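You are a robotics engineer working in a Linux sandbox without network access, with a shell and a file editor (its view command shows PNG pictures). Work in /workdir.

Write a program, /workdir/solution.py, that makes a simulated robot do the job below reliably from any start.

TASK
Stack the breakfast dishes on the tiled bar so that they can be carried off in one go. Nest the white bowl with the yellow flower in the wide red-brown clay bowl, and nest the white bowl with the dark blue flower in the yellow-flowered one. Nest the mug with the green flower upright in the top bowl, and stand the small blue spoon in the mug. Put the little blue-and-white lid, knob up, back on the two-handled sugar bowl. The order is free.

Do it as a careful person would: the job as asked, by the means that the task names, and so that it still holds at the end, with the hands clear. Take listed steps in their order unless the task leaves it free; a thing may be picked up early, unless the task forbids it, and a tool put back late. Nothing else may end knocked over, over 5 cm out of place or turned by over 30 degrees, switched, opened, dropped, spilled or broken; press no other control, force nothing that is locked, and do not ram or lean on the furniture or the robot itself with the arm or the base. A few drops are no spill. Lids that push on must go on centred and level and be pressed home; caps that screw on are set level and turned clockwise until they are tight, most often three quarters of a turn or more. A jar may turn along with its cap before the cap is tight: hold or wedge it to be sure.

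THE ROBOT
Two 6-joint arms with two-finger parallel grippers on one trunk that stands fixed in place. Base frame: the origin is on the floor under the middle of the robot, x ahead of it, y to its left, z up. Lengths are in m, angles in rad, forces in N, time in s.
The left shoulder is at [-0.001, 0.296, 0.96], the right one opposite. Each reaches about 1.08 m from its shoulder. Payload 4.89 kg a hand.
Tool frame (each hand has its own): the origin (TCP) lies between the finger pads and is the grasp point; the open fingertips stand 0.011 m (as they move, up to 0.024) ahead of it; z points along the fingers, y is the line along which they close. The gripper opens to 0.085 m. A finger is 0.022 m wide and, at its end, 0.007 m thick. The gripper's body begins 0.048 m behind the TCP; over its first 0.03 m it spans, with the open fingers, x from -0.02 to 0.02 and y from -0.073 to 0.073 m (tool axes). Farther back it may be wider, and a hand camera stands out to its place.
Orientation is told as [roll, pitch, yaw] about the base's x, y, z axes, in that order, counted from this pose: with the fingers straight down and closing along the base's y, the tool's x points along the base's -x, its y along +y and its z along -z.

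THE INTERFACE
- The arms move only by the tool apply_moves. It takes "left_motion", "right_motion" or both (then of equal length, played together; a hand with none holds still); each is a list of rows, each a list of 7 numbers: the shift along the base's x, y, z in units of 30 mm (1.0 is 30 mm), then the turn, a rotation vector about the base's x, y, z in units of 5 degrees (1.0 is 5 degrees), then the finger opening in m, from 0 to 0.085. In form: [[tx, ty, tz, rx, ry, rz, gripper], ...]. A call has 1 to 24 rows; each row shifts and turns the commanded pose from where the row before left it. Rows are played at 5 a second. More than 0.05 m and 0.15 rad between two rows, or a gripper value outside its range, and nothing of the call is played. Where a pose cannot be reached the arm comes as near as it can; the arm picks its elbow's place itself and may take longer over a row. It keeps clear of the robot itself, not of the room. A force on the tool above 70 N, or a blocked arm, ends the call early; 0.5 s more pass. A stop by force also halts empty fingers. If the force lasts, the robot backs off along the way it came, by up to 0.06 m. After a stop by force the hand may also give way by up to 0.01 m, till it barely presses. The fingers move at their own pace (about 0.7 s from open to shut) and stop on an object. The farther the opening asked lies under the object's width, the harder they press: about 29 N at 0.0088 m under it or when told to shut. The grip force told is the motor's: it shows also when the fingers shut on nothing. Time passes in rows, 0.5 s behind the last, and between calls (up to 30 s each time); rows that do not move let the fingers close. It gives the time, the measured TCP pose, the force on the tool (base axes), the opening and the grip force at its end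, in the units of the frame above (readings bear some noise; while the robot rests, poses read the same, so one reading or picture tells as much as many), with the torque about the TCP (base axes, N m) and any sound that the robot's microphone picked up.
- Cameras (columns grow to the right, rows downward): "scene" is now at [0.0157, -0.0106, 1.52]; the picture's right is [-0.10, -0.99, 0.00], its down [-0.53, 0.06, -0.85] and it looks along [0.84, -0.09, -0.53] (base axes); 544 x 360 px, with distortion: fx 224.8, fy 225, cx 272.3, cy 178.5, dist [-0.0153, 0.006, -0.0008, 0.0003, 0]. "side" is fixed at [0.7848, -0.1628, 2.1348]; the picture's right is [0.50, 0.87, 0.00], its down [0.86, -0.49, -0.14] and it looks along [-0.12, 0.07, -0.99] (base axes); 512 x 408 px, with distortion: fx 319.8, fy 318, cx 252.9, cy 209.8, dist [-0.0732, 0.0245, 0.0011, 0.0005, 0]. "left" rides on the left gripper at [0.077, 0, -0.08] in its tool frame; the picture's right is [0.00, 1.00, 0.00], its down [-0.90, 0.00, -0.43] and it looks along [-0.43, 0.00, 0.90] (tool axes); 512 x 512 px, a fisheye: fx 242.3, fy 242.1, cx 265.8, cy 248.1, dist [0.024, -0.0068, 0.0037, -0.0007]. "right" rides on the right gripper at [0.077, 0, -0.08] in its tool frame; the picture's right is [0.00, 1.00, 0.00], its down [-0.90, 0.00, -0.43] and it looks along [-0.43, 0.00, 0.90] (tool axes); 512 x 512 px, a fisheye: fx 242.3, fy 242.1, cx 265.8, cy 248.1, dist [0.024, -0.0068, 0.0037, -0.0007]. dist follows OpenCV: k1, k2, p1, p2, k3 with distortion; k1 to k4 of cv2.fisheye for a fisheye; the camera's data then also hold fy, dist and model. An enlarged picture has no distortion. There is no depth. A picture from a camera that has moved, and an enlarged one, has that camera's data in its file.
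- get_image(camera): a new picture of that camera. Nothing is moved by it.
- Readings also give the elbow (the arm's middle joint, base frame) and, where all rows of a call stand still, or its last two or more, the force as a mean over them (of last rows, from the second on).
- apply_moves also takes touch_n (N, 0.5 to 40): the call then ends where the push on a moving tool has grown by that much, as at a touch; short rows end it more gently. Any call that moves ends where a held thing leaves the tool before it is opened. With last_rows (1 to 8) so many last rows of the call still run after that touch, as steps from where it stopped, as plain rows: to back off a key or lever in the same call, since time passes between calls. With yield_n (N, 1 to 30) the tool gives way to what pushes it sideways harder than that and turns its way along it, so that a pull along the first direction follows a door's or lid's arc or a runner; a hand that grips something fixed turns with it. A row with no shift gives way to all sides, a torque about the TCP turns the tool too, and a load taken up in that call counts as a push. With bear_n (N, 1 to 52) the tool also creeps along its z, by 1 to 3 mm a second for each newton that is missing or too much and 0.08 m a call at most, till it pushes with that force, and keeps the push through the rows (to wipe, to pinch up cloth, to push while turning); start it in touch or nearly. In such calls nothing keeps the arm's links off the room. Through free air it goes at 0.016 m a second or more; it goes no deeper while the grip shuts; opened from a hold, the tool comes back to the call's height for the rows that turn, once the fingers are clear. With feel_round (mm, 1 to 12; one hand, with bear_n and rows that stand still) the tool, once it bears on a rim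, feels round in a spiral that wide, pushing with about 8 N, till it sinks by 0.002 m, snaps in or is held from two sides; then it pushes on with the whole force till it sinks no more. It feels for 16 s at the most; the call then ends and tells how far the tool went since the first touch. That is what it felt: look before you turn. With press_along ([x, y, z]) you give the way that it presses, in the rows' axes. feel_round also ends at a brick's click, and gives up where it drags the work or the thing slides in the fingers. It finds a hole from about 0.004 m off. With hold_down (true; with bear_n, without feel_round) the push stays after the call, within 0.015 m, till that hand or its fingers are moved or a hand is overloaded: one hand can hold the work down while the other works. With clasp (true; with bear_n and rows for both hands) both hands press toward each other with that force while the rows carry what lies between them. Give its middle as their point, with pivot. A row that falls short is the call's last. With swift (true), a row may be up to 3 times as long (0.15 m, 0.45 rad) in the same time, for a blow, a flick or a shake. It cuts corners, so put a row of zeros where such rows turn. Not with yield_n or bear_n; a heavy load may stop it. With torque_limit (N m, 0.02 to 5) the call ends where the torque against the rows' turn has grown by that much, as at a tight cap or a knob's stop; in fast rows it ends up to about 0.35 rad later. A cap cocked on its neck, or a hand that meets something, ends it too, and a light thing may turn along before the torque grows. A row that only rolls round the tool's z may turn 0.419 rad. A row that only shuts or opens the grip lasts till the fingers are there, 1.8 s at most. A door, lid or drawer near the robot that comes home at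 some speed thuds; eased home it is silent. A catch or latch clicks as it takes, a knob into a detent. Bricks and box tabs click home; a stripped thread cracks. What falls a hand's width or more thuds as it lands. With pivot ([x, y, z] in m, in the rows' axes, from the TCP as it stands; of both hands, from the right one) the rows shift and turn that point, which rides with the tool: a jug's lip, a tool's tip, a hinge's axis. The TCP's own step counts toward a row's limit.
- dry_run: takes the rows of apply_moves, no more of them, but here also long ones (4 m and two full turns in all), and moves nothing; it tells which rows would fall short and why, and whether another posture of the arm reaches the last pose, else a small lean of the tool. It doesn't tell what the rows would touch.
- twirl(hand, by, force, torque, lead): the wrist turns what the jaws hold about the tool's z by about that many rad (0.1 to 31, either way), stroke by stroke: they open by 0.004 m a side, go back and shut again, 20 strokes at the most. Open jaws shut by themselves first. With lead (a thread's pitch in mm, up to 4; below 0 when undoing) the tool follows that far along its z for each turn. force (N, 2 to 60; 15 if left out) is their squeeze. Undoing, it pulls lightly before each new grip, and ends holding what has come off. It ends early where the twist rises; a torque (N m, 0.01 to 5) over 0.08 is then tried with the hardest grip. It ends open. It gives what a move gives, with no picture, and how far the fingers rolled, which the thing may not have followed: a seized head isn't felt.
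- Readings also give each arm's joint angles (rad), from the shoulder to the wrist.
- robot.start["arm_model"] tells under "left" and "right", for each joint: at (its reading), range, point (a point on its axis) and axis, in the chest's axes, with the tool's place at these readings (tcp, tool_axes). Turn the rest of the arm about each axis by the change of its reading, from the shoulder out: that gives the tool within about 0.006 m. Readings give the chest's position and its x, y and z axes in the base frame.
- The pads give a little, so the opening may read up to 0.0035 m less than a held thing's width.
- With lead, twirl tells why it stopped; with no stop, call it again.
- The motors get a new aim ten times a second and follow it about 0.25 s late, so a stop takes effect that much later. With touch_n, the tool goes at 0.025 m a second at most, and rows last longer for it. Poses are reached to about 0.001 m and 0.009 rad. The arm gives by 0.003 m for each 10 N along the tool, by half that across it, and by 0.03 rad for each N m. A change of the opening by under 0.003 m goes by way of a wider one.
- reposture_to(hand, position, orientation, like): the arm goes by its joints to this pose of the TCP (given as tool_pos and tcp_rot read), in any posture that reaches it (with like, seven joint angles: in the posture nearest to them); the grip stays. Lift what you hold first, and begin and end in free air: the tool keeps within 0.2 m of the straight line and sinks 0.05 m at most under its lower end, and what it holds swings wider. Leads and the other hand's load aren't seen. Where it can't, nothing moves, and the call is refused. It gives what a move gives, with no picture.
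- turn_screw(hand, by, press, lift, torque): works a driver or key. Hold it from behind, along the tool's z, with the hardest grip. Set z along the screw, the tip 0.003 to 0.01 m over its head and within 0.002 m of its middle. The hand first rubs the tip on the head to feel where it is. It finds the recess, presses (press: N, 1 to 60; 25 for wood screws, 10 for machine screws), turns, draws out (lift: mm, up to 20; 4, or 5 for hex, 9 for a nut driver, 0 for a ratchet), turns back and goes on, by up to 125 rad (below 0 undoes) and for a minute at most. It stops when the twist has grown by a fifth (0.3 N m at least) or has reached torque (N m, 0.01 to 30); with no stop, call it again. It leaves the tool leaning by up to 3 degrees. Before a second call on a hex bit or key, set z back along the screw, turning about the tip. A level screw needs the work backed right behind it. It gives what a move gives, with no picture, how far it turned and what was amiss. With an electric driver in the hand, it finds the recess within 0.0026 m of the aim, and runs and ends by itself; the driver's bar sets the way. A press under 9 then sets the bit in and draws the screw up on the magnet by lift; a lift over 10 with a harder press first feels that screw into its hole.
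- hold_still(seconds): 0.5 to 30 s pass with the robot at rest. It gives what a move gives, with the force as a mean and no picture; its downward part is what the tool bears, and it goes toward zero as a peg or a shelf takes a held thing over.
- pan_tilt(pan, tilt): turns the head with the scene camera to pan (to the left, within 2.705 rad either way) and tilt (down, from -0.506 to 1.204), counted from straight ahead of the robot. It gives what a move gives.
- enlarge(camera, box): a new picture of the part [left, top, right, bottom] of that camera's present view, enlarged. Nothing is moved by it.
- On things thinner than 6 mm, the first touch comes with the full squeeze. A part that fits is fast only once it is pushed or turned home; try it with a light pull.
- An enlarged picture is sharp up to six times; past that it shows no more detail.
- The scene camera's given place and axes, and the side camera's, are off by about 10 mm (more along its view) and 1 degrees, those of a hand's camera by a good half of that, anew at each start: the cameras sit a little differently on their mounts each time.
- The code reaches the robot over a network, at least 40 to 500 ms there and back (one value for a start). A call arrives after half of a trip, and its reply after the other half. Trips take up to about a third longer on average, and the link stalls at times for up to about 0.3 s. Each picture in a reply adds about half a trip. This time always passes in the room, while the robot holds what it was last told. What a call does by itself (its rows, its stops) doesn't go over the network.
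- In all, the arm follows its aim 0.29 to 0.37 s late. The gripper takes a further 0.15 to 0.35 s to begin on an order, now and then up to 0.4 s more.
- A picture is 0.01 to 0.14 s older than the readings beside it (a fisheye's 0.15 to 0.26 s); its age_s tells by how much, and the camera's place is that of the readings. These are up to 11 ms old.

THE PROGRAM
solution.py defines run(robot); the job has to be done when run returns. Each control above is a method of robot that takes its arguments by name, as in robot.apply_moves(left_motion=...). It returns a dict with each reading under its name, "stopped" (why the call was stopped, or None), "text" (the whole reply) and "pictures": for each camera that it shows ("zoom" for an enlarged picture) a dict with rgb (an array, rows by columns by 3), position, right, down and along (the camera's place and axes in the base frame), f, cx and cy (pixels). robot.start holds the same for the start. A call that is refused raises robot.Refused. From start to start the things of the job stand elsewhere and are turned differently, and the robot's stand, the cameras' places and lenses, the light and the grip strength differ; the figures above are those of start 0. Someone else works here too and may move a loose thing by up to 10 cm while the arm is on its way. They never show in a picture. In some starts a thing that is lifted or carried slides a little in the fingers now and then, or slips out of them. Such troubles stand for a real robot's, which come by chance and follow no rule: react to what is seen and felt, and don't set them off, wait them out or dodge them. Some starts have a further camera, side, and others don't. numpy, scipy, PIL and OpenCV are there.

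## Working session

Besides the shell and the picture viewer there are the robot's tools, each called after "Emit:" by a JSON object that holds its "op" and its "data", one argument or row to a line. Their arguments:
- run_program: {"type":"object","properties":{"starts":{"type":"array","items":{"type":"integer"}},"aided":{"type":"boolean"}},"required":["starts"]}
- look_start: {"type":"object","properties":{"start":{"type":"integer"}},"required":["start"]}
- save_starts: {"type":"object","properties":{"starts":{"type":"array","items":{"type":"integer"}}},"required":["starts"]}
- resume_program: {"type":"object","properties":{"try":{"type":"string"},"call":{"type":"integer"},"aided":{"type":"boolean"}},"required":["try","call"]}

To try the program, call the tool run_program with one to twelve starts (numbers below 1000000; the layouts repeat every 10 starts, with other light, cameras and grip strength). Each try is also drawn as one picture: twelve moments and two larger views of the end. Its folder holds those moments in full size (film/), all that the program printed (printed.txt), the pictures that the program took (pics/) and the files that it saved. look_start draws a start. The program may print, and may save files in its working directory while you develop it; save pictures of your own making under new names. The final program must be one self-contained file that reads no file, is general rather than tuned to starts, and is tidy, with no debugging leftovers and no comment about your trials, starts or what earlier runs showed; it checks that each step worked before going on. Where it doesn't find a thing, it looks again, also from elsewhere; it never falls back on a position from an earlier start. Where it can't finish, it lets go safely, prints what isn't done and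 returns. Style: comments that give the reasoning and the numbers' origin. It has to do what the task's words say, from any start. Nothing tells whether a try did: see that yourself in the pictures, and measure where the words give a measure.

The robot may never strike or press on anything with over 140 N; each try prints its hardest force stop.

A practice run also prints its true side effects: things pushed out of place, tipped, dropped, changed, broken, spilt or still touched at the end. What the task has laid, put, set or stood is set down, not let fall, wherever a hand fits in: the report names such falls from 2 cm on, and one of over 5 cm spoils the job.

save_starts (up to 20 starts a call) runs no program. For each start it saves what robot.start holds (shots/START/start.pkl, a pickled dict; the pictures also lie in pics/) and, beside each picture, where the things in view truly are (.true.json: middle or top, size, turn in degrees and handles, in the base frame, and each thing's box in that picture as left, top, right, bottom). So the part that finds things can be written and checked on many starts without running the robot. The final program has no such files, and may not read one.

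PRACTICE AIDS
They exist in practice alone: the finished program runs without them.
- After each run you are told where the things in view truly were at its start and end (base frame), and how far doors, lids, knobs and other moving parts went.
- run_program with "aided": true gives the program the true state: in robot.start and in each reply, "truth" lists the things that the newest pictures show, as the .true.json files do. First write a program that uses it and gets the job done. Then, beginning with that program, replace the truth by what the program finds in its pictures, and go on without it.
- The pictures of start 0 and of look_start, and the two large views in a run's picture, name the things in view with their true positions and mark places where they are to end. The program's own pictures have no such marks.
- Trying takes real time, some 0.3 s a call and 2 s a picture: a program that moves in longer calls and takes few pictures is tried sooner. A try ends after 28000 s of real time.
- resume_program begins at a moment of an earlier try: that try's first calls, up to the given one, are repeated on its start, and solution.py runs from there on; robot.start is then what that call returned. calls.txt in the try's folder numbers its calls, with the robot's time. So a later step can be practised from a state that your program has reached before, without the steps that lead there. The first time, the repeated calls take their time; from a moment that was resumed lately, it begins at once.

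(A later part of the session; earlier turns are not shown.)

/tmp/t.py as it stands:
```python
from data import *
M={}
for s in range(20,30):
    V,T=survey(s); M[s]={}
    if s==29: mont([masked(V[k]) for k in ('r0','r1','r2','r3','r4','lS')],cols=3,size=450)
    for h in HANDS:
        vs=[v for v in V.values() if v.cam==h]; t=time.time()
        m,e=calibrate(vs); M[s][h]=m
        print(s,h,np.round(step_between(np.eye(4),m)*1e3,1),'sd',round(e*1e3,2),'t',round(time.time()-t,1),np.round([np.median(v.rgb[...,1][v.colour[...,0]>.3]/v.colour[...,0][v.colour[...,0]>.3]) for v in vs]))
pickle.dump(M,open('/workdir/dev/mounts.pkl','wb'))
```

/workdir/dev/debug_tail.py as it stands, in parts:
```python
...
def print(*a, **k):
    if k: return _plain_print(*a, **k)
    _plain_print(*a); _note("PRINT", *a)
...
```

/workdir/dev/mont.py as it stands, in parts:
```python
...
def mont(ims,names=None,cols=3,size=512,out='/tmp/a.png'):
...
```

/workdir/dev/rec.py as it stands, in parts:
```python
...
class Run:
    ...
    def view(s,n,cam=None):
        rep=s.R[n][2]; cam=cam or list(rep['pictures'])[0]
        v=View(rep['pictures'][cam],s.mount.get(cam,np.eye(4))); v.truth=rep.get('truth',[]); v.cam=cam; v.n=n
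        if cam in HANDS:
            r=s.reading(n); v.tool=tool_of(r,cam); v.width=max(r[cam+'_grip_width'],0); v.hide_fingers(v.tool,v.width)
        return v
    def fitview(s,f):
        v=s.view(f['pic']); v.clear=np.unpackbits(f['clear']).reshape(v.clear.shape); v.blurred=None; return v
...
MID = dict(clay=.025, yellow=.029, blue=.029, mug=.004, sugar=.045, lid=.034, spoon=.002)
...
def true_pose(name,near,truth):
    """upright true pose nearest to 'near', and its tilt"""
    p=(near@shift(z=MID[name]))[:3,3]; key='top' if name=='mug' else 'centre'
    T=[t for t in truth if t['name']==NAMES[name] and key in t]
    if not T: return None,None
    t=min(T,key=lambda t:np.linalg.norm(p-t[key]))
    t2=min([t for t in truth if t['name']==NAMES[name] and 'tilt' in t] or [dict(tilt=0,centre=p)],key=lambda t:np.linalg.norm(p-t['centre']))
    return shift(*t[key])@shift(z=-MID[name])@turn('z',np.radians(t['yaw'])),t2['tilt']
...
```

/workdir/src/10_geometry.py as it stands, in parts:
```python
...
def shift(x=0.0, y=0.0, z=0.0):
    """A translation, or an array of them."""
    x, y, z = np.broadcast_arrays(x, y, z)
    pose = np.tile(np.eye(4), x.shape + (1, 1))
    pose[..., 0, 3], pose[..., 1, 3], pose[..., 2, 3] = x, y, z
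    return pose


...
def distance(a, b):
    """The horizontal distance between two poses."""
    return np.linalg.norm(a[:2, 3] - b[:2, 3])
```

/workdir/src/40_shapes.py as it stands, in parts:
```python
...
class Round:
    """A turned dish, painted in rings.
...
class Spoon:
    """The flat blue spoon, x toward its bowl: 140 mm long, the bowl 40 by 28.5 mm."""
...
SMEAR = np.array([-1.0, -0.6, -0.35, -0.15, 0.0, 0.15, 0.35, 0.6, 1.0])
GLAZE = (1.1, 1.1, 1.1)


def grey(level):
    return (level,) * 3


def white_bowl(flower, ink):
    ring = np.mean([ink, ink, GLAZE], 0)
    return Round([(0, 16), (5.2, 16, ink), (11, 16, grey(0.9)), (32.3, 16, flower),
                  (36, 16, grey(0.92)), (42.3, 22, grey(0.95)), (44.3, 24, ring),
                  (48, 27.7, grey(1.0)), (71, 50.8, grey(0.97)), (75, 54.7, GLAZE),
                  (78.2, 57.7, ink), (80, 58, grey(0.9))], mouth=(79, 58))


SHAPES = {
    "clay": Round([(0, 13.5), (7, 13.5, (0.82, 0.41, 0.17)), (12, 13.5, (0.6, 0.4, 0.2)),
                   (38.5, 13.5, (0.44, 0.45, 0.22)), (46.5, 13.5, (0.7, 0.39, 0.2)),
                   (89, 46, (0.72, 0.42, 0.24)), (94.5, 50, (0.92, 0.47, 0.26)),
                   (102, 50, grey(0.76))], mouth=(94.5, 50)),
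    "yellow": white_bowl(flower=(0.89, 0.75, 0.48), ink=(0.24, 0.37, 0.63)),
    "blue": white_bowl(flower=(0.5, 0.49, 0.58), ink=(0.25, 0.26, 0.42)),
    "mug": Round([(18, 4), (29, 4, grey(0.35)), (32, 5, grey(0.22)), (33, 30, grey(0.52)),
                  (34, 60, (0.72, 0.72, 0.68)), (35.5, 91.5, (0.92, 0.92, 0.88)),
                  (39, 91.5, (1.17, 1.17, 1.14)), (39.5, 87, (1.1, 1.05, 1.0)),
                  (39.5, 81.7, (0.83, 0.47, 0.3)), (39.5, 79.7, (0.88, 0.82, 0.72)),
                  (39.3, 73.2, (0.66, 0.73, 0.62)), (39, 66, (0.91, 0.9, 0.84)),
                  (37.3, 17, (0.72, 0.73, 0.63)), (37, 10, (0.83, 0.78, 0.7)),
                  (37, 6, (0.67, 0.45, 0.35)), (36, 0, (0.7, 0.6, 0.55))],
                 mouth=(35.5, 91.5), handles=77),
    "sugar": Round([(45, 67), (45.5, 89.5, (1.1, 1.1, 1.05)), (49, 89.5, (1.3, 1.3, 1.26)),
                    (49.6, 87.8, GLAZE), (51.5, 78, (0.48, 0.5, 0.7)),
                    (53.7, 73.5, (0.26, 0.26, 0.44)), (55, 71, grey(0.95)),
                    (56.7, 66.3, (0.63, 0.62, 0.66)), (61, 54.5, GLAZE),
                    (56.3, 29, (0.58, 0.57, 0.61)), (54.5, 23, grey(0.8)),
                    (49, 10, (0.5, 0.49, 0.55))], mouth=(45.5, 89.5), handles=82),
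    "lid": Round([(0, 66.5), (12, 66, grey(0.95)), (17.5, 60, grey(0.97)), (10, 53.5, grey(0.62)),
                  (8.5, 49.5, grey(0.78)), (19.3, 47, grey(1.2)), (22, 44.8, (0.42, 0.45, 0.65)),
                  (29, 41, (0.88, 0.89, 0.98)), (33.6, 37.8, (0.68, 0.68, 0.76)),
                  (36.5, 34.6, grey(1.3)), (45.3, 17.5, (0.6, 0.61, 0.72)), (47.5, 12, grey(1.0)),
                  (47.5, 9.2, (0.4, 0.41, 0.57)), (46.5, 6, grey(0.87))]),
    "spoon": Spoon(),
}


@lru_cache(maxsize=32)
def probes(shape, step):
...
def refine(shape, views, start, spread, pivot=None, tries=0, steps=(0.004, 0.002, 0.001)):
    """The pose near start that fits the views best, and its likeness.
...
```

```bash
cd /workdir && ls runs && ls runs/008_start33* | head -30 && cat dev/data.py dev/mont.py dev/t.py dev/exp_spoon.py; cat /tmp/l1.txt /tmp/l2.txt | cut -c1-1200
```

```text
002_start0
003_start0
004_start0
005_start0
006_start20
006_start21
006_start22
006_start23
006_start24
006_start25
006_start26
006_start27
006_start28
006_start29
007_start20
007_start21
008_start30
008_start31
008_start32
008_start33
008_start34
008_start35
008_start36
008_start37
008_start38
008_start39
009_start33
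009_start34
009_start35
calls.txt
film
film.png
fits.pkl
pics
printed.txt
record.pkl
solution.py
trace.txt
import sys,glob,pickle,time,os; sys.path.insert(0,'/workdir/dev')
from mont import mont
for f in sorted(glob.glob('/workdir/src/*.py')): exec(compile(open(f).read(),f,'exec'))
def tool_of(rep,h):
    T=shift(*rep[h+'_tool_pos']); T[:3,:3]=Rotation.from_euler('xyz',rep[h+'_tcp_rot']).as_matrix(); return T@FINGERS_DOWN
def truth_of(L):
    T={}
    for n,r,_ in L:
        for t in r.get('truth',[]):
            nm=t['name']
            if 'top' in t and 'mug' in nm: T['mug']=shift(*t['top'][:2],BAR)@turn('z',np.radians(t.get('yaw',0)))
            if 'centre' not in t: continue
            k={'clay bowl':'clay','enamel spoon':'spoon','sugar bowl':'sugar','sugar bowl lid':'lid'}.get(nm)
            if nm=='talavera bowl': k='yellow' if t['centre'][0]<.72 else 'blue'
            if k: T[k]=shift(*t['centre'][:2],BAR)@turn('z',np.radians(t['yaw']))
    return T
def survey(s,mounts=None):
    L=pickle.load(open(f'/workdir/runs/006_start{s}/log.pkl','rb')); V={}
    for n,r,rep in L:
        for c,p in r['pictures'].items():
            if c=='side' or (n=='start' and c=='scene'): continue
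            v=View(p,mounts[c] if mounts and c in mounts else np.eye(4)); v.cam=c
            if c in HANDS: v.hide_fingers(tool_of(rep,c),rep[c+'_grip_width'])
            V[c[0]+'S' if n=='start' else n]=v
    return V,truth_of(L)
def masked(v): return (v.rgb*(.5+.5*v.clear[...,None])+np.array([0,60,60])*(1-v.clear[...,None])).astype(np.uint8)
MOUNTS=pickle.load(open('/workdir/dev/mounts.pkl','rb'))
ONBAR=[.01,.01,0,0,0,0]
def crop(v,name,pose,size=225):
    c=v.project(pose[None,:3,3]+[0,0,.03])[0]; k=int(max(30,v.focal[0]*.11/np.linalg.norm(pose[:3,3]-v.pose[:3,3])))
    s=size/(2*k); A=np.array([[s,0,size/2-s*c[0]],[0,s,size/2-s*c[1]]])
    im=cv2.warpAffine((masked(v)*.3+v.rgb*.7).astype(np.uint8),A,(size,size),flags=cv2.INTER_CUBIC); im=np.clip(im*1.3,0,255).astype(np.uint8)
    for p in v.project(transform(pose,SHAPES[name].outline()[np.arange(len(SHAPES[name].outline()))%(len(SHAPES[name].corners))==RIM[name]] if name!='spoon' else SHAPES[name].outline())):
        cv2.circle(im,tuple(np.int32((A@[*p,1])*16)),16,(255,0,255),-1,cv2.LINE_AA,4)
    return im
RIM=dict(clay=-2,yellow=-1,blue=-1,mug=3,sugar=2,lid=-1); RIM={k:v%len(SHAPES[k].corners) for k,v in RIM.items()}
def old():
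    m=pickle.load(open('/workdir/dev/m0.pkl','rb')); V={}
    for run in('003','004','005'):
        h='right'
        for n,r,rep in pickle.load(open(f'/workdir/runs/{run}_start0/log.pkl','rb')):
            c=list(r['pictures'])[0]
            if run=='003':
                if n=='cl0': h='left'
                if n=='scene': continue
            elif c not in m: continue
            else: h=c
            v=View(r['pictures'][c],nudge(m[h])); v.cam=h; v.tool=tool_of(rep,h); v.truth=r.get('truth'); v.zoom=c=='zoom'
            v.hide_fingers(v.tool,rep[h+'_grip_width']); V[run+n]=v
    return V
T0={k:shift(x,y,BAR)@turn('z',np.radians(a)) for k,(x,y,a) in dict(yellow=(.583,-.306,0),clay=(.598,-.053,0),blue=(.972,-.276,0),mug=(.487,.209,-172),spoon=(.664,.338,-129),lid=(.94,-.026,0),sugar=(.922,.153,0)).items()}
import cv2,numpy as np
def mont(ims,names=None,cols=3,size=512,out='/tmp/a.png'):
    o=[]
    for i,im in enumerate(ims):
        s=size/max(im.shape[:2]); im=cv2.resize(im,None,fx=s,fy=s,interpolation=cv2.INTER_AREA if s<1 else cv2.INTER_CUBIC)
        if im.ndim==2: im=np.dstack([im]*3)
        c=np.zeros((size,size,3),np.uint8); c[:min(size,im.shape[0]),:min(size,im.shape[1])]=im[:size,:size,::-1]
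        if names: cv2.putText(c,str(names[i]),(5,18),0,.55,(0,255,255),1,cv2.LINE_AA)
        o.append(c)
    while len(o)%cols: o.append(np.zeros_like(o[0]))
    cv2.imwrite(out,np.vstack([np.hstack(o[i:i+cols]) for i in range(0,len(o),cols)]))
from data import *
np.set_printoptions(precision=2,suppress=True,linewidth=200)
class R: pass
for s in map(int,sys.argv[1:]):
    V,T=survey(s,MOUNTS[s]); L=pickle.load(open(f'/workdir/runs/006_start{s}/log.pkl','rb'))
    r=R(); r.start=L[0][1]; job=Job(r)
    job.ornaments=[(0.7, 0.0, 1.0, BAR, BAR + 0.14)]
    for h in HANDS:
        ps=[job.arms.pose(h)]+SURVEY[h]+[PARKED[h]]
        ok=[job.room(h).route(a,b,.085) is not None for a,b in zip(ps,ps[1:])]
        if not all(ok): print('survey',h,ok)
    job.ornaments,job.leaves=find_ornaments([v for k,v in V.items() if k!='s1']); job.at=dict(T)
    job.handle[0]=1
    t=time.time(); out=[]
    for name,target in STEPS:
        c=job.choose_hold(name,target)
        if c is None: out.append(name+' NONE'); continue
        h,hold=c; tool=job.at[name]@hold; tools,cost=job.placings(h,name,target,np.linalg.inv(hold)); q=joints_for(h,tool)
        cost=cost+.1*np.nan_to_num(abs(joints_for(h,tools)[:,5]-q[5])); g=tools[np.argmin(cost)]
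        r1=job.room(h).route(PARKED[h],job.backed_off(tool),HANDLING[name].opening)
        job.at.pop(name)
        r2=job.room(h).route(raised(tool,.04),raised(g,job.over(name,target)),.01,transform(np.linalg.inv(hold),SHAPES[name].bounds()),name!='spoon')
        job.at[name]=g@np.linalg.inv(hold); job.inside[name]=target
        r3=job.room(h).route(job.backed_off(g),PARKED[h],.02)
        az=lambda t:int(np.degrees(np.arctan2(t[1,2],t[0,2])))
        out.append(f"{name} {h[0]} lean{np.degrees(np.arccos(-tool[2,2])):.0f} az{az(tool)}>{az(g)} q6 {q[5]:.1f} c{cost.min():.1f} {'' if all(x is not None for x in (r1,r2,r3)) else [x is not None for x in (r1,r2,r3)]}")
    print(s,*out,round(time.time()-t),sep='|')
def _spoon_truth(rep):
    t=[t for t in rep['truth'] if t['name']=='enamel spoon']
    return t[0] if t else None
def _run(robot):
    job=Job(robot); a=job.arms; h='left'
    job.ornaments=[(0.7,0,1.0,BAR,BAR+.1)]
    job.park('right'); job.travel(h,leaning((.5,.36,1.2),0))
    t=_spoon_truth(robot.get_image(camera=h))
    k=0
    for rep in range(2):
      for lean in (0,15,28,40):
        for press,squeeze in ((0,0),(.0012,0),(.0012,.006)):
            S=shift(*t['centre'][:2],BAR)@turn('z',np.radians(t['yaw']))
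            hold=leaning((-0.052,0,0),np.pi,-np.radians(lean))@shift(x=.011*np.sign(lean),z=-.0235)
            g=S@hold; a.opening[h]=.026
            if k==0:
                job.ornaments=[]; job.travel(h,raised(g,.12))
            k+=1
            a.slide(h,raised(g,.03),.02); a.trim(h,raised(g,.004)); a.slide(h,raised(g,-.006),.001,touch=2)
            z0=a.pose(h)[2,3]-g[2,3]
            if press: a.play(h,np.array([[0,0,-press,0,0,0],[0]*6,[0]*6]))
            z1=a.pose(h)[2,3]-g[2,3]; f1=a.reply['left_force'][2]
            a.fingers(h,squeeze); w0,ff,f2=a.width(h),a.reply['left_finger_force'],a.reply['left_force'][2]; P=a.pose(h)
            try:
                a.slide(h,raised(P,.04),.008)
                t1=_spoon_truth(robot.get_image(camera=h)); w1=a.width(h)
                if w1>.005:
                    a.slide(h,raised(P,.06),.02); a.slide(h,raised(P,.002),.02)
                    t2=_spoon_truth(robot.get_image(camera=h))
            except Setback as e: t1=None; w1=a.width(h)
            _note('EXP',lean,press,squeeze,f'z {z0*1e3:.1f} {z1*1e3:.1f} F {f1} {f2} w {w0} {ff} -> {w1}',t1 and (t1['centre'][2],t1['tilt']),'LOST' if w1<.005 else t2['tilt'])
            a.opening[h]=.026; a.play(h,np.zeros((4,6))); a.slide(h,raised(a.pose(h),.03),.02)
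            t=_spoon_truth(robot.get_image(camera=h))
mug 40 0.41581216583027975
0.541 0.56 0.579 0.594 0.601 
 mug [(19.5, 4.2, (0.0, 0.0, 0.0)), (28.5, 6.0, (0.57, 0.57, 0.57)), (33.0, 6.0, (0.52, 0.52, 0.51)), (34.8, 30.0, (0.73, 0.72, 0.7)), (34.0, 60.5, (0.79, 0.75, 0.73)), (36.5, 90.5, (0.85, 0.8, 0.76)), (38.5, 90.5, (1.11, 1.09, 1.06)), (39.5, 87.0, (1.02, 0.91, 0.85)), (40.5, 82.7, (0.75, 0.45, 0.33)), (41.0, 80.0, (0.67, 0.6, 0.48)), (40.8, 75.0, (0.67, 0.7, 0.57)), (39.5, 65.2, (0.8, 0.84, 0.71)), (35.8, 15.8, (0.77, 0.81, 0.65)), (37.8, 10.3, (0.88, 0.83, 0.68)), (39.2, 6.5, (0.68, 0.56, 0.46)), (35.5, -0.2, (0.62, 0.51, 0.43))]
yellow 54 0.7265217990455612
0.761 0.767 0.768 0.77 0.772 
 yellow [(0.0, 16.2, (0.0, 0.0, 0.0)), (5.2, 15.8, (0.07, 0.19, 0.46)), (11.0, 16.0, (0.92, 0.91, 0.88)), (31.8, 16.0, (0.9, 0.76, 0.53)), (36.5, 16.0, (0.93, 0.91, 0.92)), (42.3, 20.0, (0.91, 0.94, 1.0)), (44.5, 24.0, (0.62, 0.66, 0.8)), (47.5, 28.7, (1.01, 1.01, 1.06)), (70.8, 50.0, (1.03, 1.01, 1.02)), (75.2, 54.2, (1.08, 1.08, 1.13)), (78.2, 57.7, (0.3, 0.36, 0.65)), (79.0, 58.0, (0.79, 0.8, 0.96))]
clay 36 0.6438282476470665
0.677 0.68 0.682 0.683 0.686 
 clay [(0.0, 14.0, (0.0, 0.0, 0.0)), (7.8, 13.8, (0.78, 0.44, 0.18)), (12.5, 13.5, (0.64, 0.43, 0.21)), (38.5, 14.5, (0.5, 0.42, 0.19)), (46.5, 13.8, (0.73, 0.42, 0.23)), (88.0, 48.5, (0.72, 0.42, 0.24)), (94.5, 49.8, (0.91, 0.48, 0.26)), (102.2, 49.8, (0.73, 0.78, 0.78))]
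lid 40 0.5557339355547992
0.604 0.624 0.633 0.637 0.641 
 lid [(0.0, 64.5, (0.0, 0.0, 0.0)), (13.5, 66.0, (0.97, 0.97, 0.98)), (17.5, 60.5, (0.99, 0.99, 1.01)), (10.0, 53.5, (0.84, 0.84, 0.85)), (9.5, 49.5, (0.9, 0.9, 0.91)), (19.3, 47.5, (1.27, 1.27, 1.22)), (20.7, 44.8, (0.48, 0.51, 0.68)), (31.5, 41.5, (1.0, 1.01, 1.05)), (32.6, 38.0, (0.51, 0.51, 0.58)), (36.8, 35.4, (1.17, 1.17, 1.17)), (46.0, 17.5, (0.43, 0.43, 0.55)), (47.2, 12.5, (0.93, 0.93, 0.98)), (46.8, 8.9, (0.52, 0.52, 0.64)), (45.2, 7.2, (0.72, 0.72, 0.8))]
blue 50 0.6650925075642209
0.706 0.718 0.724 0.726 0.729 
 blue [(0.0, 15.0, (0.0, 0.0, 0.0)), (4.9, 15.2, (0.14, 0.15, 0.34)), (12.2, 15.8, (0.9, 0.9, 0.91)), (31.8, 15.8, (0.48, 0.48, 0.54)), (36.8, 16.0, (0.92, 0.92, 0.92)), (42.8, 19.5, (0.98, 0.98, 0.97)), (45.3, 22.2, (0.63, 0.63, 0.69)), (50.2, 26.4, (1.05, 1.05, 1.05)), (70.5, 48.3, (0.94, 0.94, 0.96)), (75.5, 53.7, (1.1, 1.1, 1.1)), (78.2, 57.7, (0.24, 0.25, 0.44)), (79.0, 58.0, (1.06, 1.06, 1.1))]
sugar 27 0.5893571947437273
0.66 0.666 0.671 0.672 0.677 
 sugar [(43.5, 67.8, (0.0, 0.0, 0.0)), (45.5, 89.5, (1.4, 1.39, 1.29)), (48.2, 88.0, (1.5, 1.49, 1.39)), (48.6, 87.8, (1.4, 1.34, 1.23)), (52.2, 78.0, (0.56, 0.58, 0.77)), (53.7, 73.8, (0.2, 0.2, 0.41)), (54.0, 70.5, (0.87, 0.87, 0.95)), (56.5, 66.0, (0.55, 0.54, 0.59)), (61.5, 55.2, (0.92, 0.92, 0.93)), (56.5, 29.5, (0.62, 0.63, 0.66)), (54.5, 23.0, (0.72, 0.72, 0.74)), (48.0, 10.5, (0.68, 0.68, 0.7))]
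```

View /workdir/start0/pics/000_scene.png

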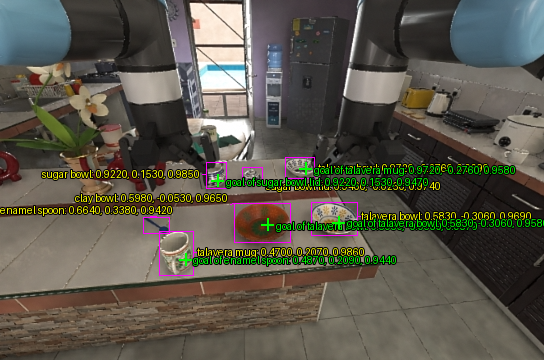

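```bash
cd /workdir && for s in 31 32 33; do echo == $s; cat runs/008_start$s/printed.txt; tail -n 32 runs/008_start$s/trace.txt | cut -c1-210; done
```

```text
== 31
the spoon does not show in the fingers
[107 270.3] left 15 rows 2 [0.5531, 0.0087, 1.0788] F [0.7, -0.5, -2.6] T [0.09, -0.04, 0.02] w 0.0074 20.4 stopped in row 10 (left hand): the force on the tool changed by as much as was asked; the  
[108 272.1] left 3 rows  [0.5531, 0.0087, 1.0788] F [0.14, -0.32, -0.65] T [-0.01, 0.01, -0.01] w 0.0259 0.0  
[109 274.6] left 8 rows  [0.5525, 0.0102, 1.1033] F [-0.11, 0.25, 0.0] T [0.02, -0.02, 0.02] w 0.0259 0.1  
[110 276.6] left 6 rows  [0.5536, 0.0117, 1.1504] F [-0.19, 0.44, 0.27] T [0.0, 0.02, 0.0] w 0.0259 0.1  
[111 276.6]   fit verify mug 0.52 at [ 0.5425 -0.0242  0.987 ] tilt 1.3 ERR [-1.4  2.7  2. ] truetilt 0
[111 276.6]   fit sight mug 0.53 at [ 0.5441 -0.0266  0.9857] tilt 0.7 ERR [0.1 0.4 0.7] truetilt 0
[111 276.6]   fit search mug 0.51 at [ 0.5434 -0.0268  0.985 ] tilt 0.0 ERR [-0.6  0.2  0. ] truetilt 0
[111 276.6] mug True [ 0.0011 -0.002   0.0176] 0.7 0.0009
[112 285.2] left 15 rows  [0.5428, 0.1766, 1.0324] F [0.54, 0.26, -0.53] T [-0.03, 0.01, 0.02] w 0.0258 0.0  
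[113 285.2]   fit sight spoon 0.91 at [0.5516 0.2432 0.94  ] tilt 0.0 ERR [-0.4  1.2 -0. ] truetilt 0
[113 285.2]   fit search spoon 0.91 at [0.5516 0.2432 0.94  ] tilt 0.0 ERR [-0.4  1.2  0. ] truetilt 0
[113 285.2]   fit search spoon 0.91 at [0.5516 0.2433 0.94  ] tilt 0.0 ERR [-0.4  1.3  0. ] truetilt 0
[114 288.6] left 7 rows  [0.5451, 0.1873, 1.0042] F [0.22, -0.14, -0.15] T [-0.01, -0.02, 0.01] w 0.0258 0.0  
[115 290.1] left 3 rows  [0.5443, 0.1851, 1.004] F [0.1, 0.17, -0.09] T [0.01, -0.04, -0.01] w 0.0258 0.0  
[116 292.9] left 10 rows 2.5 [0.5457, 0.1973, 0.9699] F [-0.05, 0.33, -0.48] T [-0.01, -0.05, 0.02] w 0.0258 0.0  
[117 292.9]   fit sight spoon 0.85 at [0.5521 0.2427 0.94  ] tilt 0.0 ERR [ 0.1  0.7 -0. ] truetilt 0
[118 294.7] left 3 rows  [0.546, 0.1957, 0.97] F [-0.22, 0.07, -0.2] T [-0.02, -0.02, -0.01] w 0.0258 0.1  
[119 296.6] left 13 rows 2 [0.5462, 0.1952, 0.9657] F [0.0, 0.0, -0.2] T [-0.02, -0.01, 0.02] w 0.0259 0.1 stopped in row 6 (left hand): the force on the tool changed by as much as was asked; the c 
[120 298.6] left 3 rows  [0.5463, 0.1951, 0.9661] F [0.58, -0.25, 0.85] T [-0.02, -0.03, -0.01] w 0.0102 20.8  
[121 301.1] left 8 rows  [0.5466, 0.1954, 1.0056] F [-0.22, 0.22, 0.15] T [0.01, 0.01, 0.01] w 0.0102 20.6  
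[122 301.1]   fit check_grip spoon 0.91 at [0.5521 0.2438 0.9796] tilt 2.3 ERR [0.  1.9 0.6] truetilt 0
[123 305.9] left 14 rows  [0.5476, 0.1007, 1.2221] F [0.16, -0.36, -0.28] T [0.0, -0.01, 0.01] w 0.0102 20.7  
[124 309.3] left 13 rows  [0.5524, -0.0311, 1.2195] F [0.28, -0.67, 0.27] T [-0.04, 0.01, -0.02] w 0.0102 20.9  
[125 309.3]   fit check_grip spoon 0.71 at [ 0.5484 -0.0281  1.1598] tilt 75.2 ERR [-5.1  5.2 -6.7] truetilt 63
[125 309.3]   fit sight mug 0.58 at [ 0.545  -0.0267  0.986 ] tilt 1.0 ERR [1.  0.3 1. ] truetilt 0
[125 309.3]   fit search mug 0.58 at [ 0.5435 -0.0268  0.9857] tilt 0.0 ERR [-0.5  0.2  0.7] truetilt 0
[126 315.1] left 12 rows  [0.5646, -0.045, 1.2234] F [0.07, -0.02, -0.48] T [-0.03, -0.02, 0.01] w 0.0102 20.6  
[127 320.3] left 22 rows 2 [0.5647, -0.0439, 1.126] F [0.17, -0.06, -0.3] T [-0.05, 0.0, -0.01] w 0.0102 20.6  
[128 320.3]   fit check_grip spoon 0.53 at [ 0.5655 -0.0441  1.0632] tilt 76.5 ERR [ 5.9 -5.1 -9.3] truetilt 53
[128 320.3] PRINT the spoon does not show in the fingers
[132 325.5] left 11 rows  [0.5638, -0.0424, 1.2268] F [0.12, -0.05, 0.08] T [-0.01, 0.02, -0.01] w 0.0102 20.2  
[133 325.5] cpu 146
== 32
The mug has moved by 7 cm.
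the spoon does not show in the fingers
[118 327.1] left 3 rows  [0.4297, 0.0833, 1.0791] F [0.15, -0.06, -0.87] T [0.03, -0.03, 0.01] w 0.0264 0.0  
[119 329.6] left 7 rows  [0.4289, 0.0829, 1.1052] F [-0.31, -0.11, -0.02] T [-0.01, 0.01, -0.02] w 0.0264 0.0  
[120 331.9] left 6 rows  [0.428, 0.0831, 1.1467] F [0.02, 0.05, 0.31] T [0.02, 0.0, 0.01] w 0.0264 0.1  
[121 331.9]   fit verify mug 0.54 at [0.4607 0.1029 0.9867] tilt 0.9 ERR [-0.3  2.9  1.7] truetilt 1
[121 331.9]   fit sight mug 0.51 at [0.4607 0.1009 0.9863] tilt 1.0 ERR [-0.2  0.9  1.3] truetilt 1
[121 331.9]   fit search mug 0.50 at [0.4614 0.1018 0.9872] tilt 0.0 ERR [0.4 1.8 2.2] truetilt 1
[121 331.9] mug True [-0.0007  0.0002  0.0175] 1.0 0.0025
[122 341.6] left 18 rows  [0.5333, 0.6341, 1.0325] F [0.26, 0.71, -0.05] T [0.01, 0.01, -0.03] w 0.0264 0.0  
[123 341.6]   fit sight spoon 0.88 at [0.5068 0.6974 0.94  ] tilt 0.0 ERR [-0.2  1.4  0. ] truetilt 0
[123 341.6]   fit search spoon 0.88 at [0.5068 0.6974 0.94  ] tilt 0.0 ERR [-0.2  1.4  0. ] truetilt 0
[123 341.6]   fit search spoon 0.51 at [0.5083 0.6947 0.94  ] tilt 0.0 ERR [ 1.3 -1.3  0. ] truetilt 0
[123 341.6]   fit search spoon 0.88 at [0.5068 0.6974 0.94  ] tilt 0.0 ERR [-0.2  1.4  0. ] truetilt 0
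[124 345.9] left 8 rows  [0.5274, 0.6445, 1.0043] F [-0.06, 0.01, -0.12] T [0.02, 0.03, 0.02] w 0.0264 0.0  
[125 347.6] left 3 rows  [0.5306, 0.6455, 1.0044] F [-0.32, 0.0, 0.3] T [-0.01, 0.0, 0.0] w 0.0264 0.1  
[126 350.7] left 10 rows 2.5 [0.526, 0.6544, 0.9713] F [0.27, 0.07, 0.2] T [-0.04, 0.01, 0.01] w 0.0264 0.1  
[127 350.7]   fit sight spoon 0.86 at [0.5072 0.6979 0.94  ] tilt 0.0 ERR [0.2 1.9 0. ] truetilt 0
[128 353.1] left 3 rows  [0.5262, 0.6542, 0.9696] F [0.04, -0.16, -0.4] T [0.02, -0.05, -0.05] w 0.0264 0.1  
[129 355.6] left 13 rows 2 [0.5263, 0.6536, 0.9658] F [0.1, -0.3, 1.0] T [0.02, 0.0, 0.01] w 0.0264 0.1 stopped in row 8 (left hand): the force on the tool changed by as much as was asked; the c 
[130 357.9] left 3 rows  [0.5262, 0.6536, 0.9663] F [-0.31, -0.14, 0.69] T [-0.01, 0.04, -0.02] w 0.0101 23.1  
[131 360.6] left 8 rows  [0.5253, 0.6541, 1.0046] F [-0.19, 0.0, 0.29] T [0.0, -0.03, 0.02] w 0.0101 23.0  
[132 360.6]   fit check_grip spoon 0.90 at [0.5061 0.6986 0.9779] tilt 1.0 ERR [-0.9  1.6 -0.1] truetilt 0
[133 366.1] left 16 rows  [0.4944, 0.4209, 1.2227] F [0.11, -0.44, -0.09] T [0.01, 0.01, -0.02] w 0.0101 22.8  
[134 370.1] left 15 rows  [0.459, 0.0961, 1.2209] F [0.06, -1.01, -0.28] T [0.0, 0.02, -0.03] w 0.0101 22.4  
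[135 370.1]   fit check_grip spoon 0.65 at [0.4576 0.0947 1.1657] tilt 66.6 ERR [ 0.8  1.1 -1.6] truetilt 64
[135 370.1]   fit sight mug 0.60 at [0.4607 0.0994 0.9857] tilt 1.9 ERR [-0.2 -0.5  0.7] truetilt 1
[135 370.1]   fit search mug 0.57 at [0.4634 0.1019 0.9863] tilt 0.0 ERR [2.4 1.9 1.3] truetilt 1
[136 374.6] left 4 rows  [0.4551, 0.0951, 1.2218] F [0.1, 0.28, -0.19] T [0.0, 0.03, 0.0] w 0.0101 22.7  
[137 380.0] left 22 rows 2 [0.4546, 0.0961, 1.1234] F [0.2, 0.14, -0.25] T [0.03, 0.0, 0.02] w 0.0101 23.3  
[138 380.0]   fit check_grip spoon 0.35 at [0.4575 0.1048 1.0654] tilt 56.6 ERR [ 3.8  9.8 -3.5] truetilt 63
[138 380.0] PRINT the spoon does not show in the fingers
[142 386.9] left 11 rows  [0.4539, 0.0958, 1.2234] F [-0.14, 0.03, 0.18] T [0.01, 0.01, 0.0] w 0.0101 23.0  
[143 386.9] cpu 154
== 33
the left hand was stopped: stopped in row 1 (left hand): the held thing left the tool; the commanded pose is now the measured one
[ 98 264.8] left 16 rows  [0.6378, -0.0892, 1.1407] F [-0.03, -0.71, -3.07] T [0.12, 0.09, 0.0] w 0.0059 40.7  
[ 99 264.8]   fit check_grip mug 0.92 at [ 0.6641 -0.1124  1.0511] tilt 0.2 ERR [-0.9 -0.4  2.1] truetilt 0
[ 99 264.8]   fit sight blue 0.76 at [ 0.6636 -0.1133  0.9689] tilt 1.2 ERR [-1.8 -0.1 -0.1] truetilt 0
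[ 99 264.8]   fit search blue 0.78 at [ 0.6646 -0.1128  0.9689] tilt 0.0 ERR [-1.4  0.2 -0.1] truetilt 0
[100 270.8] left 13 rows 2 [0.6381, -0.0894, 1.0883] F [0.1, 0.13, -2.9] T [0.1, 0.06, -0.03] w 0.0059 41.4  
[101 270.8]   fit check_grip mug 0.92 at [ 0.6641 -0.1127  0.9989] tilt 0.1 ERR [-0.9  0.3  1.9] truetilt 1
[101 270.8]   fit sight blue 0.69 at [ 0.6633 -0.1129  0.9688] tilt 1.3 ERR [-2.1  0.4 -0.2] truetilt 0
[102 273.5] left 3 rows  [0.6371, -0.0896, 1.0855] F [-0.13, -0.17, -2.8] T [0.07, 0.11, -0.02] w 0.0059 41.6  
[103 275.9] left 15 rows 2 [0.6375, -0.0897, 1.0775] F [0.9, 0.3, -2.3] T [0.09, 0.04, 0.0] w 0.0059 40.9 stopped in row 8 (left hand): the force on the tool changed by as much as was asked; the c 
[104 278.0] left 3 rows  [0.6375, -0.0897, 1.0776] F [0.26, -0.12, -0.51] T [0.01, 0.03, -0.03] w 0.0262 0.2  
[105 280.3] left 7 rows  [0.6361, -0.0883, 1.1029] F [0.12, 0.2, 0.41] T [-0.02, 0.03, 0.0] w 0.0262 0.1  
[106 282.4] left 6 rows  [0.6363, -0.089, 1.1465] F [-0.08, 0.3, -0.09] T [-0.01, 0.01, 0.0] w 0.0262 0.0  
[107 282.4]   fit verify mug 0.63 at [ 0.6619 -0.1151  0.9852] tilt 2.6 ERR [-2.9 -3.1  0.2] truetilt 2
[107 282.4]   fit sight mug 0.54 at [ 0.6651 -0.1118  0.9856] tilt 1.5 ERR [0.1 0.1 0.6] truetilt 2
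[107 282.4]   fit search mug 0.52 at [ 0.6645 -0.1142  0.9879] tilt 0.0 ERR [-0.5 -2.2  2.9] truetilt 2
[107 282.4] mug True [0.0017 0.0004 0.0168] 1.5 0.0032
[108 291.2] left 17 rows  [0.6397, 0.4258, 1.0327] F [0.18, 0.32, -0.18] T [0.0, 0.0, 0.0] w 0.0262 0.1  
[109 291.2]   fit sight spoon 0.90 at [0.5875 0.4314 0.94  ] tilt 0.0 ERR [-0.5  0.4  0. ] truetilt 0
[109 291.2]   fit search spoon 0.90 at [0.5875 0.4314 0.94  ] tilt 0.0 ERR [-0.5  0.4  0. ] truetilt 0
[110 294.5] left 7 rows  [0.6388, 0.4283, 1.0051] F [0.17, 0.25, 0.22] T [0.01, -0.01, -0.01] w 0.0262 0.1  
[111 296.1] left 3 rows  [0.6388, 0.4277, 1.0033] F [-0.12, -0.22, 0.15] T [0.01, -0.02, 0.0] w 0.0262 0.1  
[112 298.8] left 9 rows 2.5 [0.6397, 0.4289, 0.9673] F [-0.01, 0.03, -0.22] T [-0.01, 0.03, -0.02] w 0.0262 0.0  
[113 298.8]   fit sight spoon 0.85 at [0.5874 0.4312 0.94  ] tilt 0.0 ERR [-0.6  0.2  0. ] truetilt 0
[114 300.8] left 3 rows  [0.6389, 0.4278, 0.9686] F [0.04, -0.01, -0.26] T [0.02, 0.02, 0.02] w 0.0262 0.1  
[115 302.9] left 14 rows 2 [0.6389, 0.4266, 0.9639] F [0.3, -0.5, -0.1] T [-0.01, 0.0, -0.01] w 0.0262 0.2 stopped in row 7 (left hand): the force on the tool changed by as much as was asked; the c 
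[116 304.8] left 3 rows  [0.6389, 0.4267, 0.9643] F [-0.06, 0.65, 0.82] T [0.0, 0.0, 0.0] w 0.0107 42.2  
[117 307.3] left 8 rows  [0.6384, 0.4271, 1.0042] F [0.01, -0.14, 0.14] T [-0.02, -0.02, -0.01] w 0.0 33.7  
[118 307.3]   fit check_grip spoon 0.89 at [0.5958 0.4306 0.9575] tilt 15.7 ERR [-2.7  0.7 17.4] truetilt 0
[119 309.6] left 15 rows  [0.6385, 0.4273, 1.0038] F [0.0, 0.8, 0.1] T [-0.02, 0.02, 0.03] w 0.0 34.3 stopped in row 1 (left hand): the held thing left the tool; the commanded pose is now the  
[119 309.6] PRINT the left hand was stopped: stopped in row 1 (left hand): the held thing left the tool; the commanded pose is now the measured one
[123 315.0] left 11 rows  [0.6382, 0.427, 1.1036] F [-0.45, 0.14, 0.28] T [0.03, -0.03, 0.0] w 0.0 33.7  
[124 315.0] cpu 144
```

View /workdir/runs/008_start33/film.png

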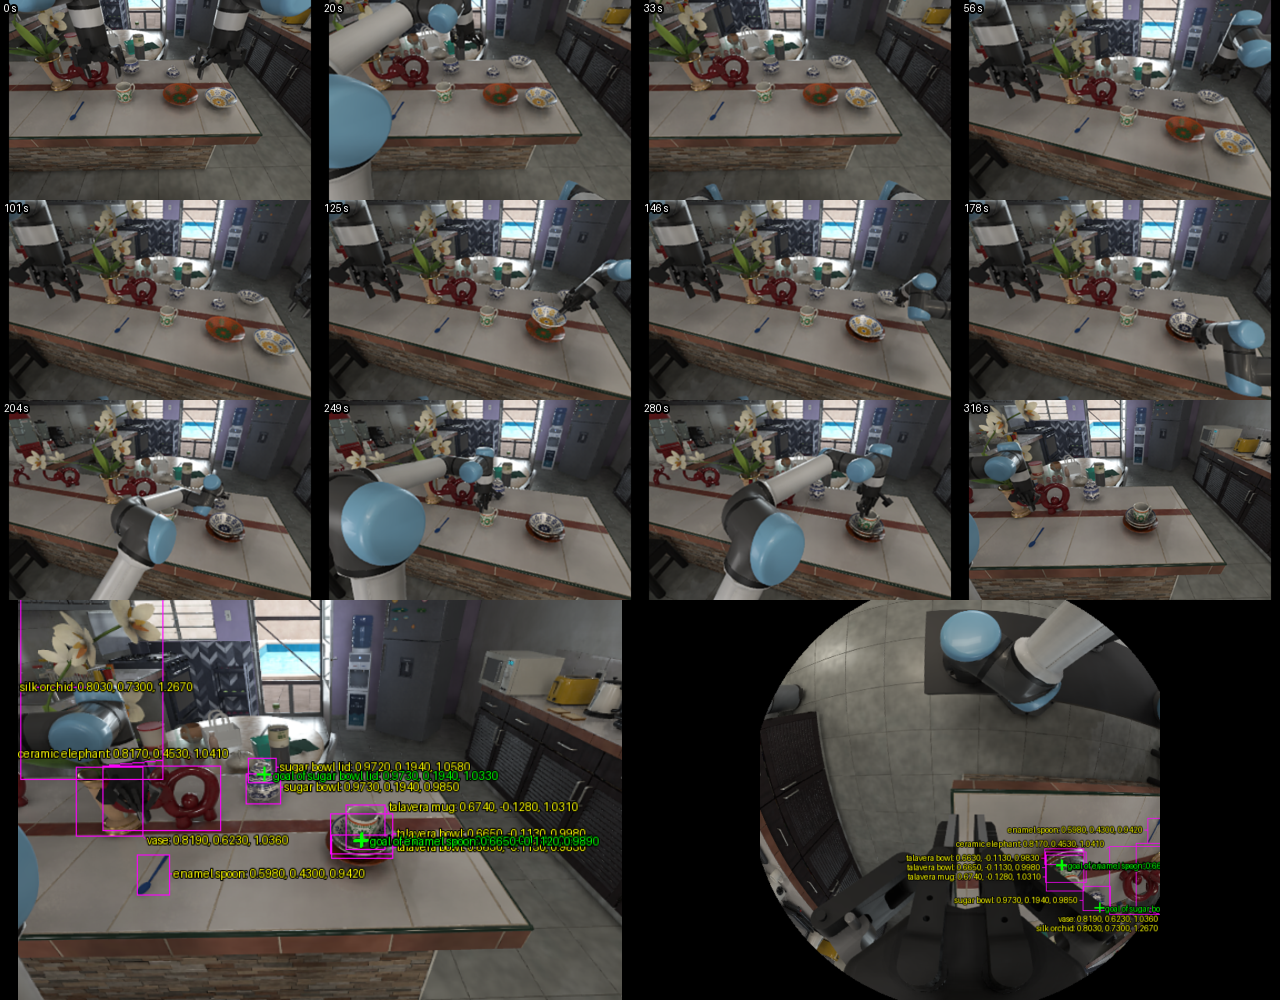

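```bash
cd /workdir && python - <<'EOF'
s=open('src/40_shapes.py').read()
a=s.index("GLAZE = (1.1, 1.1, 1.1)"); b=s.index("@lru_cache(maxsize=32)")
new='''

def grey(level):
    return (level,) * 3


def white_bowl(flower, ring, ink):
    return Round([(0, 15.8), (5, 15.5, ink), (11.5, 16, grey(0.91)), (31.8, 16, flower),
                  (36.6, 16, grey(0.92)), (42.5, 20, grey(0.96)), (44.8, 23.2, ring),
                  (48.5, 27.5, grey(1.03)), (70.7, 49.3, grey(0.99)), (75.3, 54, grey(1.1)),
                  (78.2, 57.7, ink), (79, 58, grey(0.95))], mouth=(79, 58))


SHAPES = {
    "clay": Round([(0, 14), (7.8, 13.8, (0.78, 0.44, 0.18)), (12.5, 13.5, (0.64, 0.43, 0.21)),
                   (38.5, 14, (0.5, 0.42, 0.19)), (46.5, 13.8, (0.73, 0.42, 0.23)),
                   (88, 48, (0.72, 0.42, 0.24)), (94.5, 49.8, (0.91, 0.48, 0.26)),
                   (102.2, 49.8, (0.73, 0.78, 0.78))], mouth=(94.5, 50)),
    "yellow": white_bowl(flower=(0.9, 0.76, 0.53), ring=(0.62, 0.66, 0.8), ink=(0.23, 0.31, 0.6)),
    "blue": white_bowl(flower=(0.48, 0.48, 0.54), ring=(0.63, 0.63, 0.69), ink=(0.21, 0.22, 0.41)),
    "mug": Round([(19.5, 4.2), (28.5, 6, grey(0.57)), (33, 6, grey(0.52)), (34.5, 30, grey(0.72)),
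                  (34.5, 60.5, (0.79, 0.75, 0.73)), (36.5, 90.5, (0.85, 0.8, 0.76)),
                  (38.5, 90.5, grey(1.09)), (39.5, 87, (1.02, 0.91, 0.85)),
                  (40.5, 82.7, (0.75, 0.45, 0.33)), (41, 80, (0.67, 0.6, 0.48)),
                  (40.8, 75, (0.67, 0.7, 0.57)), (39.5, 65.2, (0.8, 0.84, 0.71)),
                  (35.8, 15.8, (0.77, 0.81, 0.65)), (37.8, 10.3, (0.88, 0.83, 0.68)),
                  (39.2, 6.5, (0.68, 0.56, 0.46)), (35.5, 0, (0.62, 0.51, 0.43))],
                 mouth=(36.5, 90.5), handles=77),
    "sugar": Round([(43.5, 67.8), (45.5, 89.5, (1.4, 1.39, 1.29)), (48.4, 88, (1.5, 1.49, 1.39)),
                    (52.2, 78, (0.56, 0.58, 0.77)), (53.7, 73.8, (0.2, 0.2, 0.41)),
                    (54, 70.5, (0.87, 0.87, 0.95)), (56.5, 66, (0.55, 0.54, 0.59)),
                    (61.5, 55.2, grey(0.92)), (56.5, 29.5, grey(0.64)), (54.5, 23, grey(0.73)),
                    (48, 10.5, grey(0.69))], mouth=(45.5, 89.5), handles=82),
    "lid": Round([(0, 64.5), (13.5, 66, grey(0.97)), (17.5, 60.5, grey(1.0)),
                  (10, 53.5, grey(0.84)), (9.5, 49.5, grey(0.9)), (19.3, 47.5, grey(1.25)),
                  (20.7, 44.8, (0.48, 0.51, 0.68)), (31.5, 41.5, grey(1.02)),
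                  (32.6, 38, (0.51, 0.51, 0.58)), (36.8, 35.4, grey(1.17)),
                  (46, 17.5, (0.43, 0.43, 0.55)), (47.2, 12.5, grey(0.95)),
                  (46.8, 8.9, (0.52, 0.52, 0.64)), (45.2, 7.2, grey(0.75))]),
    "spoon": Spoon(),
}


'''
open('/tmp/40_old.py','w').write(s)
open('src/40_shapes.py','w').write(s[:a]+new.lstrip('\n').join(['\n\n','']) +s[b:])
EOF
sed -n 118,135p src/40_shapes.py
cat > /tmp/e1.py <<'EOF'
import sys; sys.path.insert(0,'/workdir/dev')
from rec import *
import collections
st=collections.defaultdict(list)
for s in range(30,39):
    r=Run(f'008_start{s}')
    for f in r.F:
        if f['caller']!='sight' or f['name']=='spoon': continue
        v=r.fitview(f); name=f['name']
        T,tilt=true_pose(name,f['pose'],v.truth)
        if T is None or distance(T,f['start'])>.02: continue
        pose,like=refine(SHAPES[name],[v],f['start'],f['spread'],**f['k'])
        e=((pose@shift(z=MID[name]))[:3,3]-(T@shift(z=MID[name]))[:3,3])*1e3
        e0=((f['pose']@shift(z=MID[name]))[:3,3]-(T@shift(z=MID[name]))[:3,3])*1e3
        st[name].append((f['like'],like,np.hypot(*e0[:2]),np.hypot(*e[:2]),*e))
for n,a in st.items():
    a=np.array(a); print(n,len(a),'like old min/mean',a[:,0].min().round(2),a[:,0].mean().round(2),'new',np.sort(a[:,1])[:3].round(2),a[:,1].mean().round(2),'err old',a[:,2].mean().round(1),a[:,2].max().round(1),'new',a[:,3].mean().round(1),np.sort(a[:,3])[-3:].round(1),'bias',a[:,4:].mean(0).round(1))
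EOF
time python /tmp/e1.py
```

```text
SMEAR = np.array([-1.0, -0.6, -0.35, -0.15, 0.0, 0.15, 0.35, 0.6, 1.0])


def grey(level):
    return (level,) * 3


def white_bowl(flower, ring, ink):
    return Round([(0, 15.8), (5, 15.5, ink), (11.5, 16, grey(0.91)), (31.8, 16, flower),
                  (36.6, 16, grey(0.92)), (42.5, 20, grey(0.96)), (44.8, 23.2, ring),
                  (48.5, 27.5, grey(1.03)), (70.7, 49.3, grey(0.99)), (75.3, 54, grey(1.1)),
                  (78.2, 57.7, ink), (79, 58, grey(0.95))], mouth=(79, 58))


SHAPES = {
    "clay": Round([(0, 14), (7.8, 13.8, (0.78, 0.44, 0.18)), (12.5, 13.5, (0.64, 0.43, 0.21)),
                   (38.5, 14, (0.5, 0.42, 0.19)), (46.5, 13.8, (0.73, 0.42, 0.23)),
                   (88, 48, (0.72, 0.42, 0.24)), (94.5, 49.8, (0.91, 0.48, 0.26)),
yellow 55 like old min/mean 0.16 0.69 new [0.12 0.17 0.2 ] 0.7 err old 2.4 11.2 new 2.6 [12.7 13.6 14. ] bias [-1.  -0.7 -0.1]
clay 18 like old min/mean 0.41 0.67 new [0.59 0.6  0.6 ] 0.7 err old 1.1 1.7 new 1.1 [1.6 1.8 1.8] bias [-0.1 -0.3  0. ]
blue 42 like old min/mean 0.64 0.77 new [0.63 0.66 0.66] 0.8 err old 1.5 3.3 new 1.2 [2.2 2.5 2.5] bias [-0.4  0.3  0.1]
lid 24 like old min/mean 0.52 0.58 new [0.62 0.65 0.65] 0.67 err old 0.9 1.7 new 0.8 [1.3 1.4 1.8] bias [ 0.2 -0.1 -0.1]
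sugar 16 like old min/mean 0.61 0.66 new [0.69 0.7  0.71] 0.73 err old 0.7 1.3 new 0.5 [0.9 0.9 1.1] bias [-0.   0.2  0. ]
mug 31 like old min/mean 0.26 0.5 new [0.28 0.5  0.55] 0.64 err old 1.3 5.1 new 1.6 [ 5.1  6.7 11. ] bias [ 0.6 -0.1  0.4]
real	0m57.653s
user	0m56.432s
sys	0m1.188s
```

```bash
cd /workdir && cat > /tmp/e2.py <<'EOF'
import sys; sys.path.insert(0,'/workdir/dev')
from rec import *
ims=[];names=[]
for s in (31,32,35,36,37,38):
    r=Run(f'008_start{s}')
    fs=[f for f in r.F if f['caller']=='check_grip' and f['name']=='spoon']
    for f in fs[1:2]:
        v=r.view(f['pic']); 
        light,rg,by=np.moveaxis(v.colour,-1,0)
        ims.append(v.rgb); names.append(f'{s} {f["pic"]}')
        m=np.clip(np.minimum((-rg/(light+.05)-.15)/.15,(by/(light+.05)-.4)/.3),0,1)
        ims.append(np.uint8(m*255)); names.append('')
mont(ims,names,cols=4,size=400)
EOF
python /tmp/e2.py
```

```text
(no output)
```

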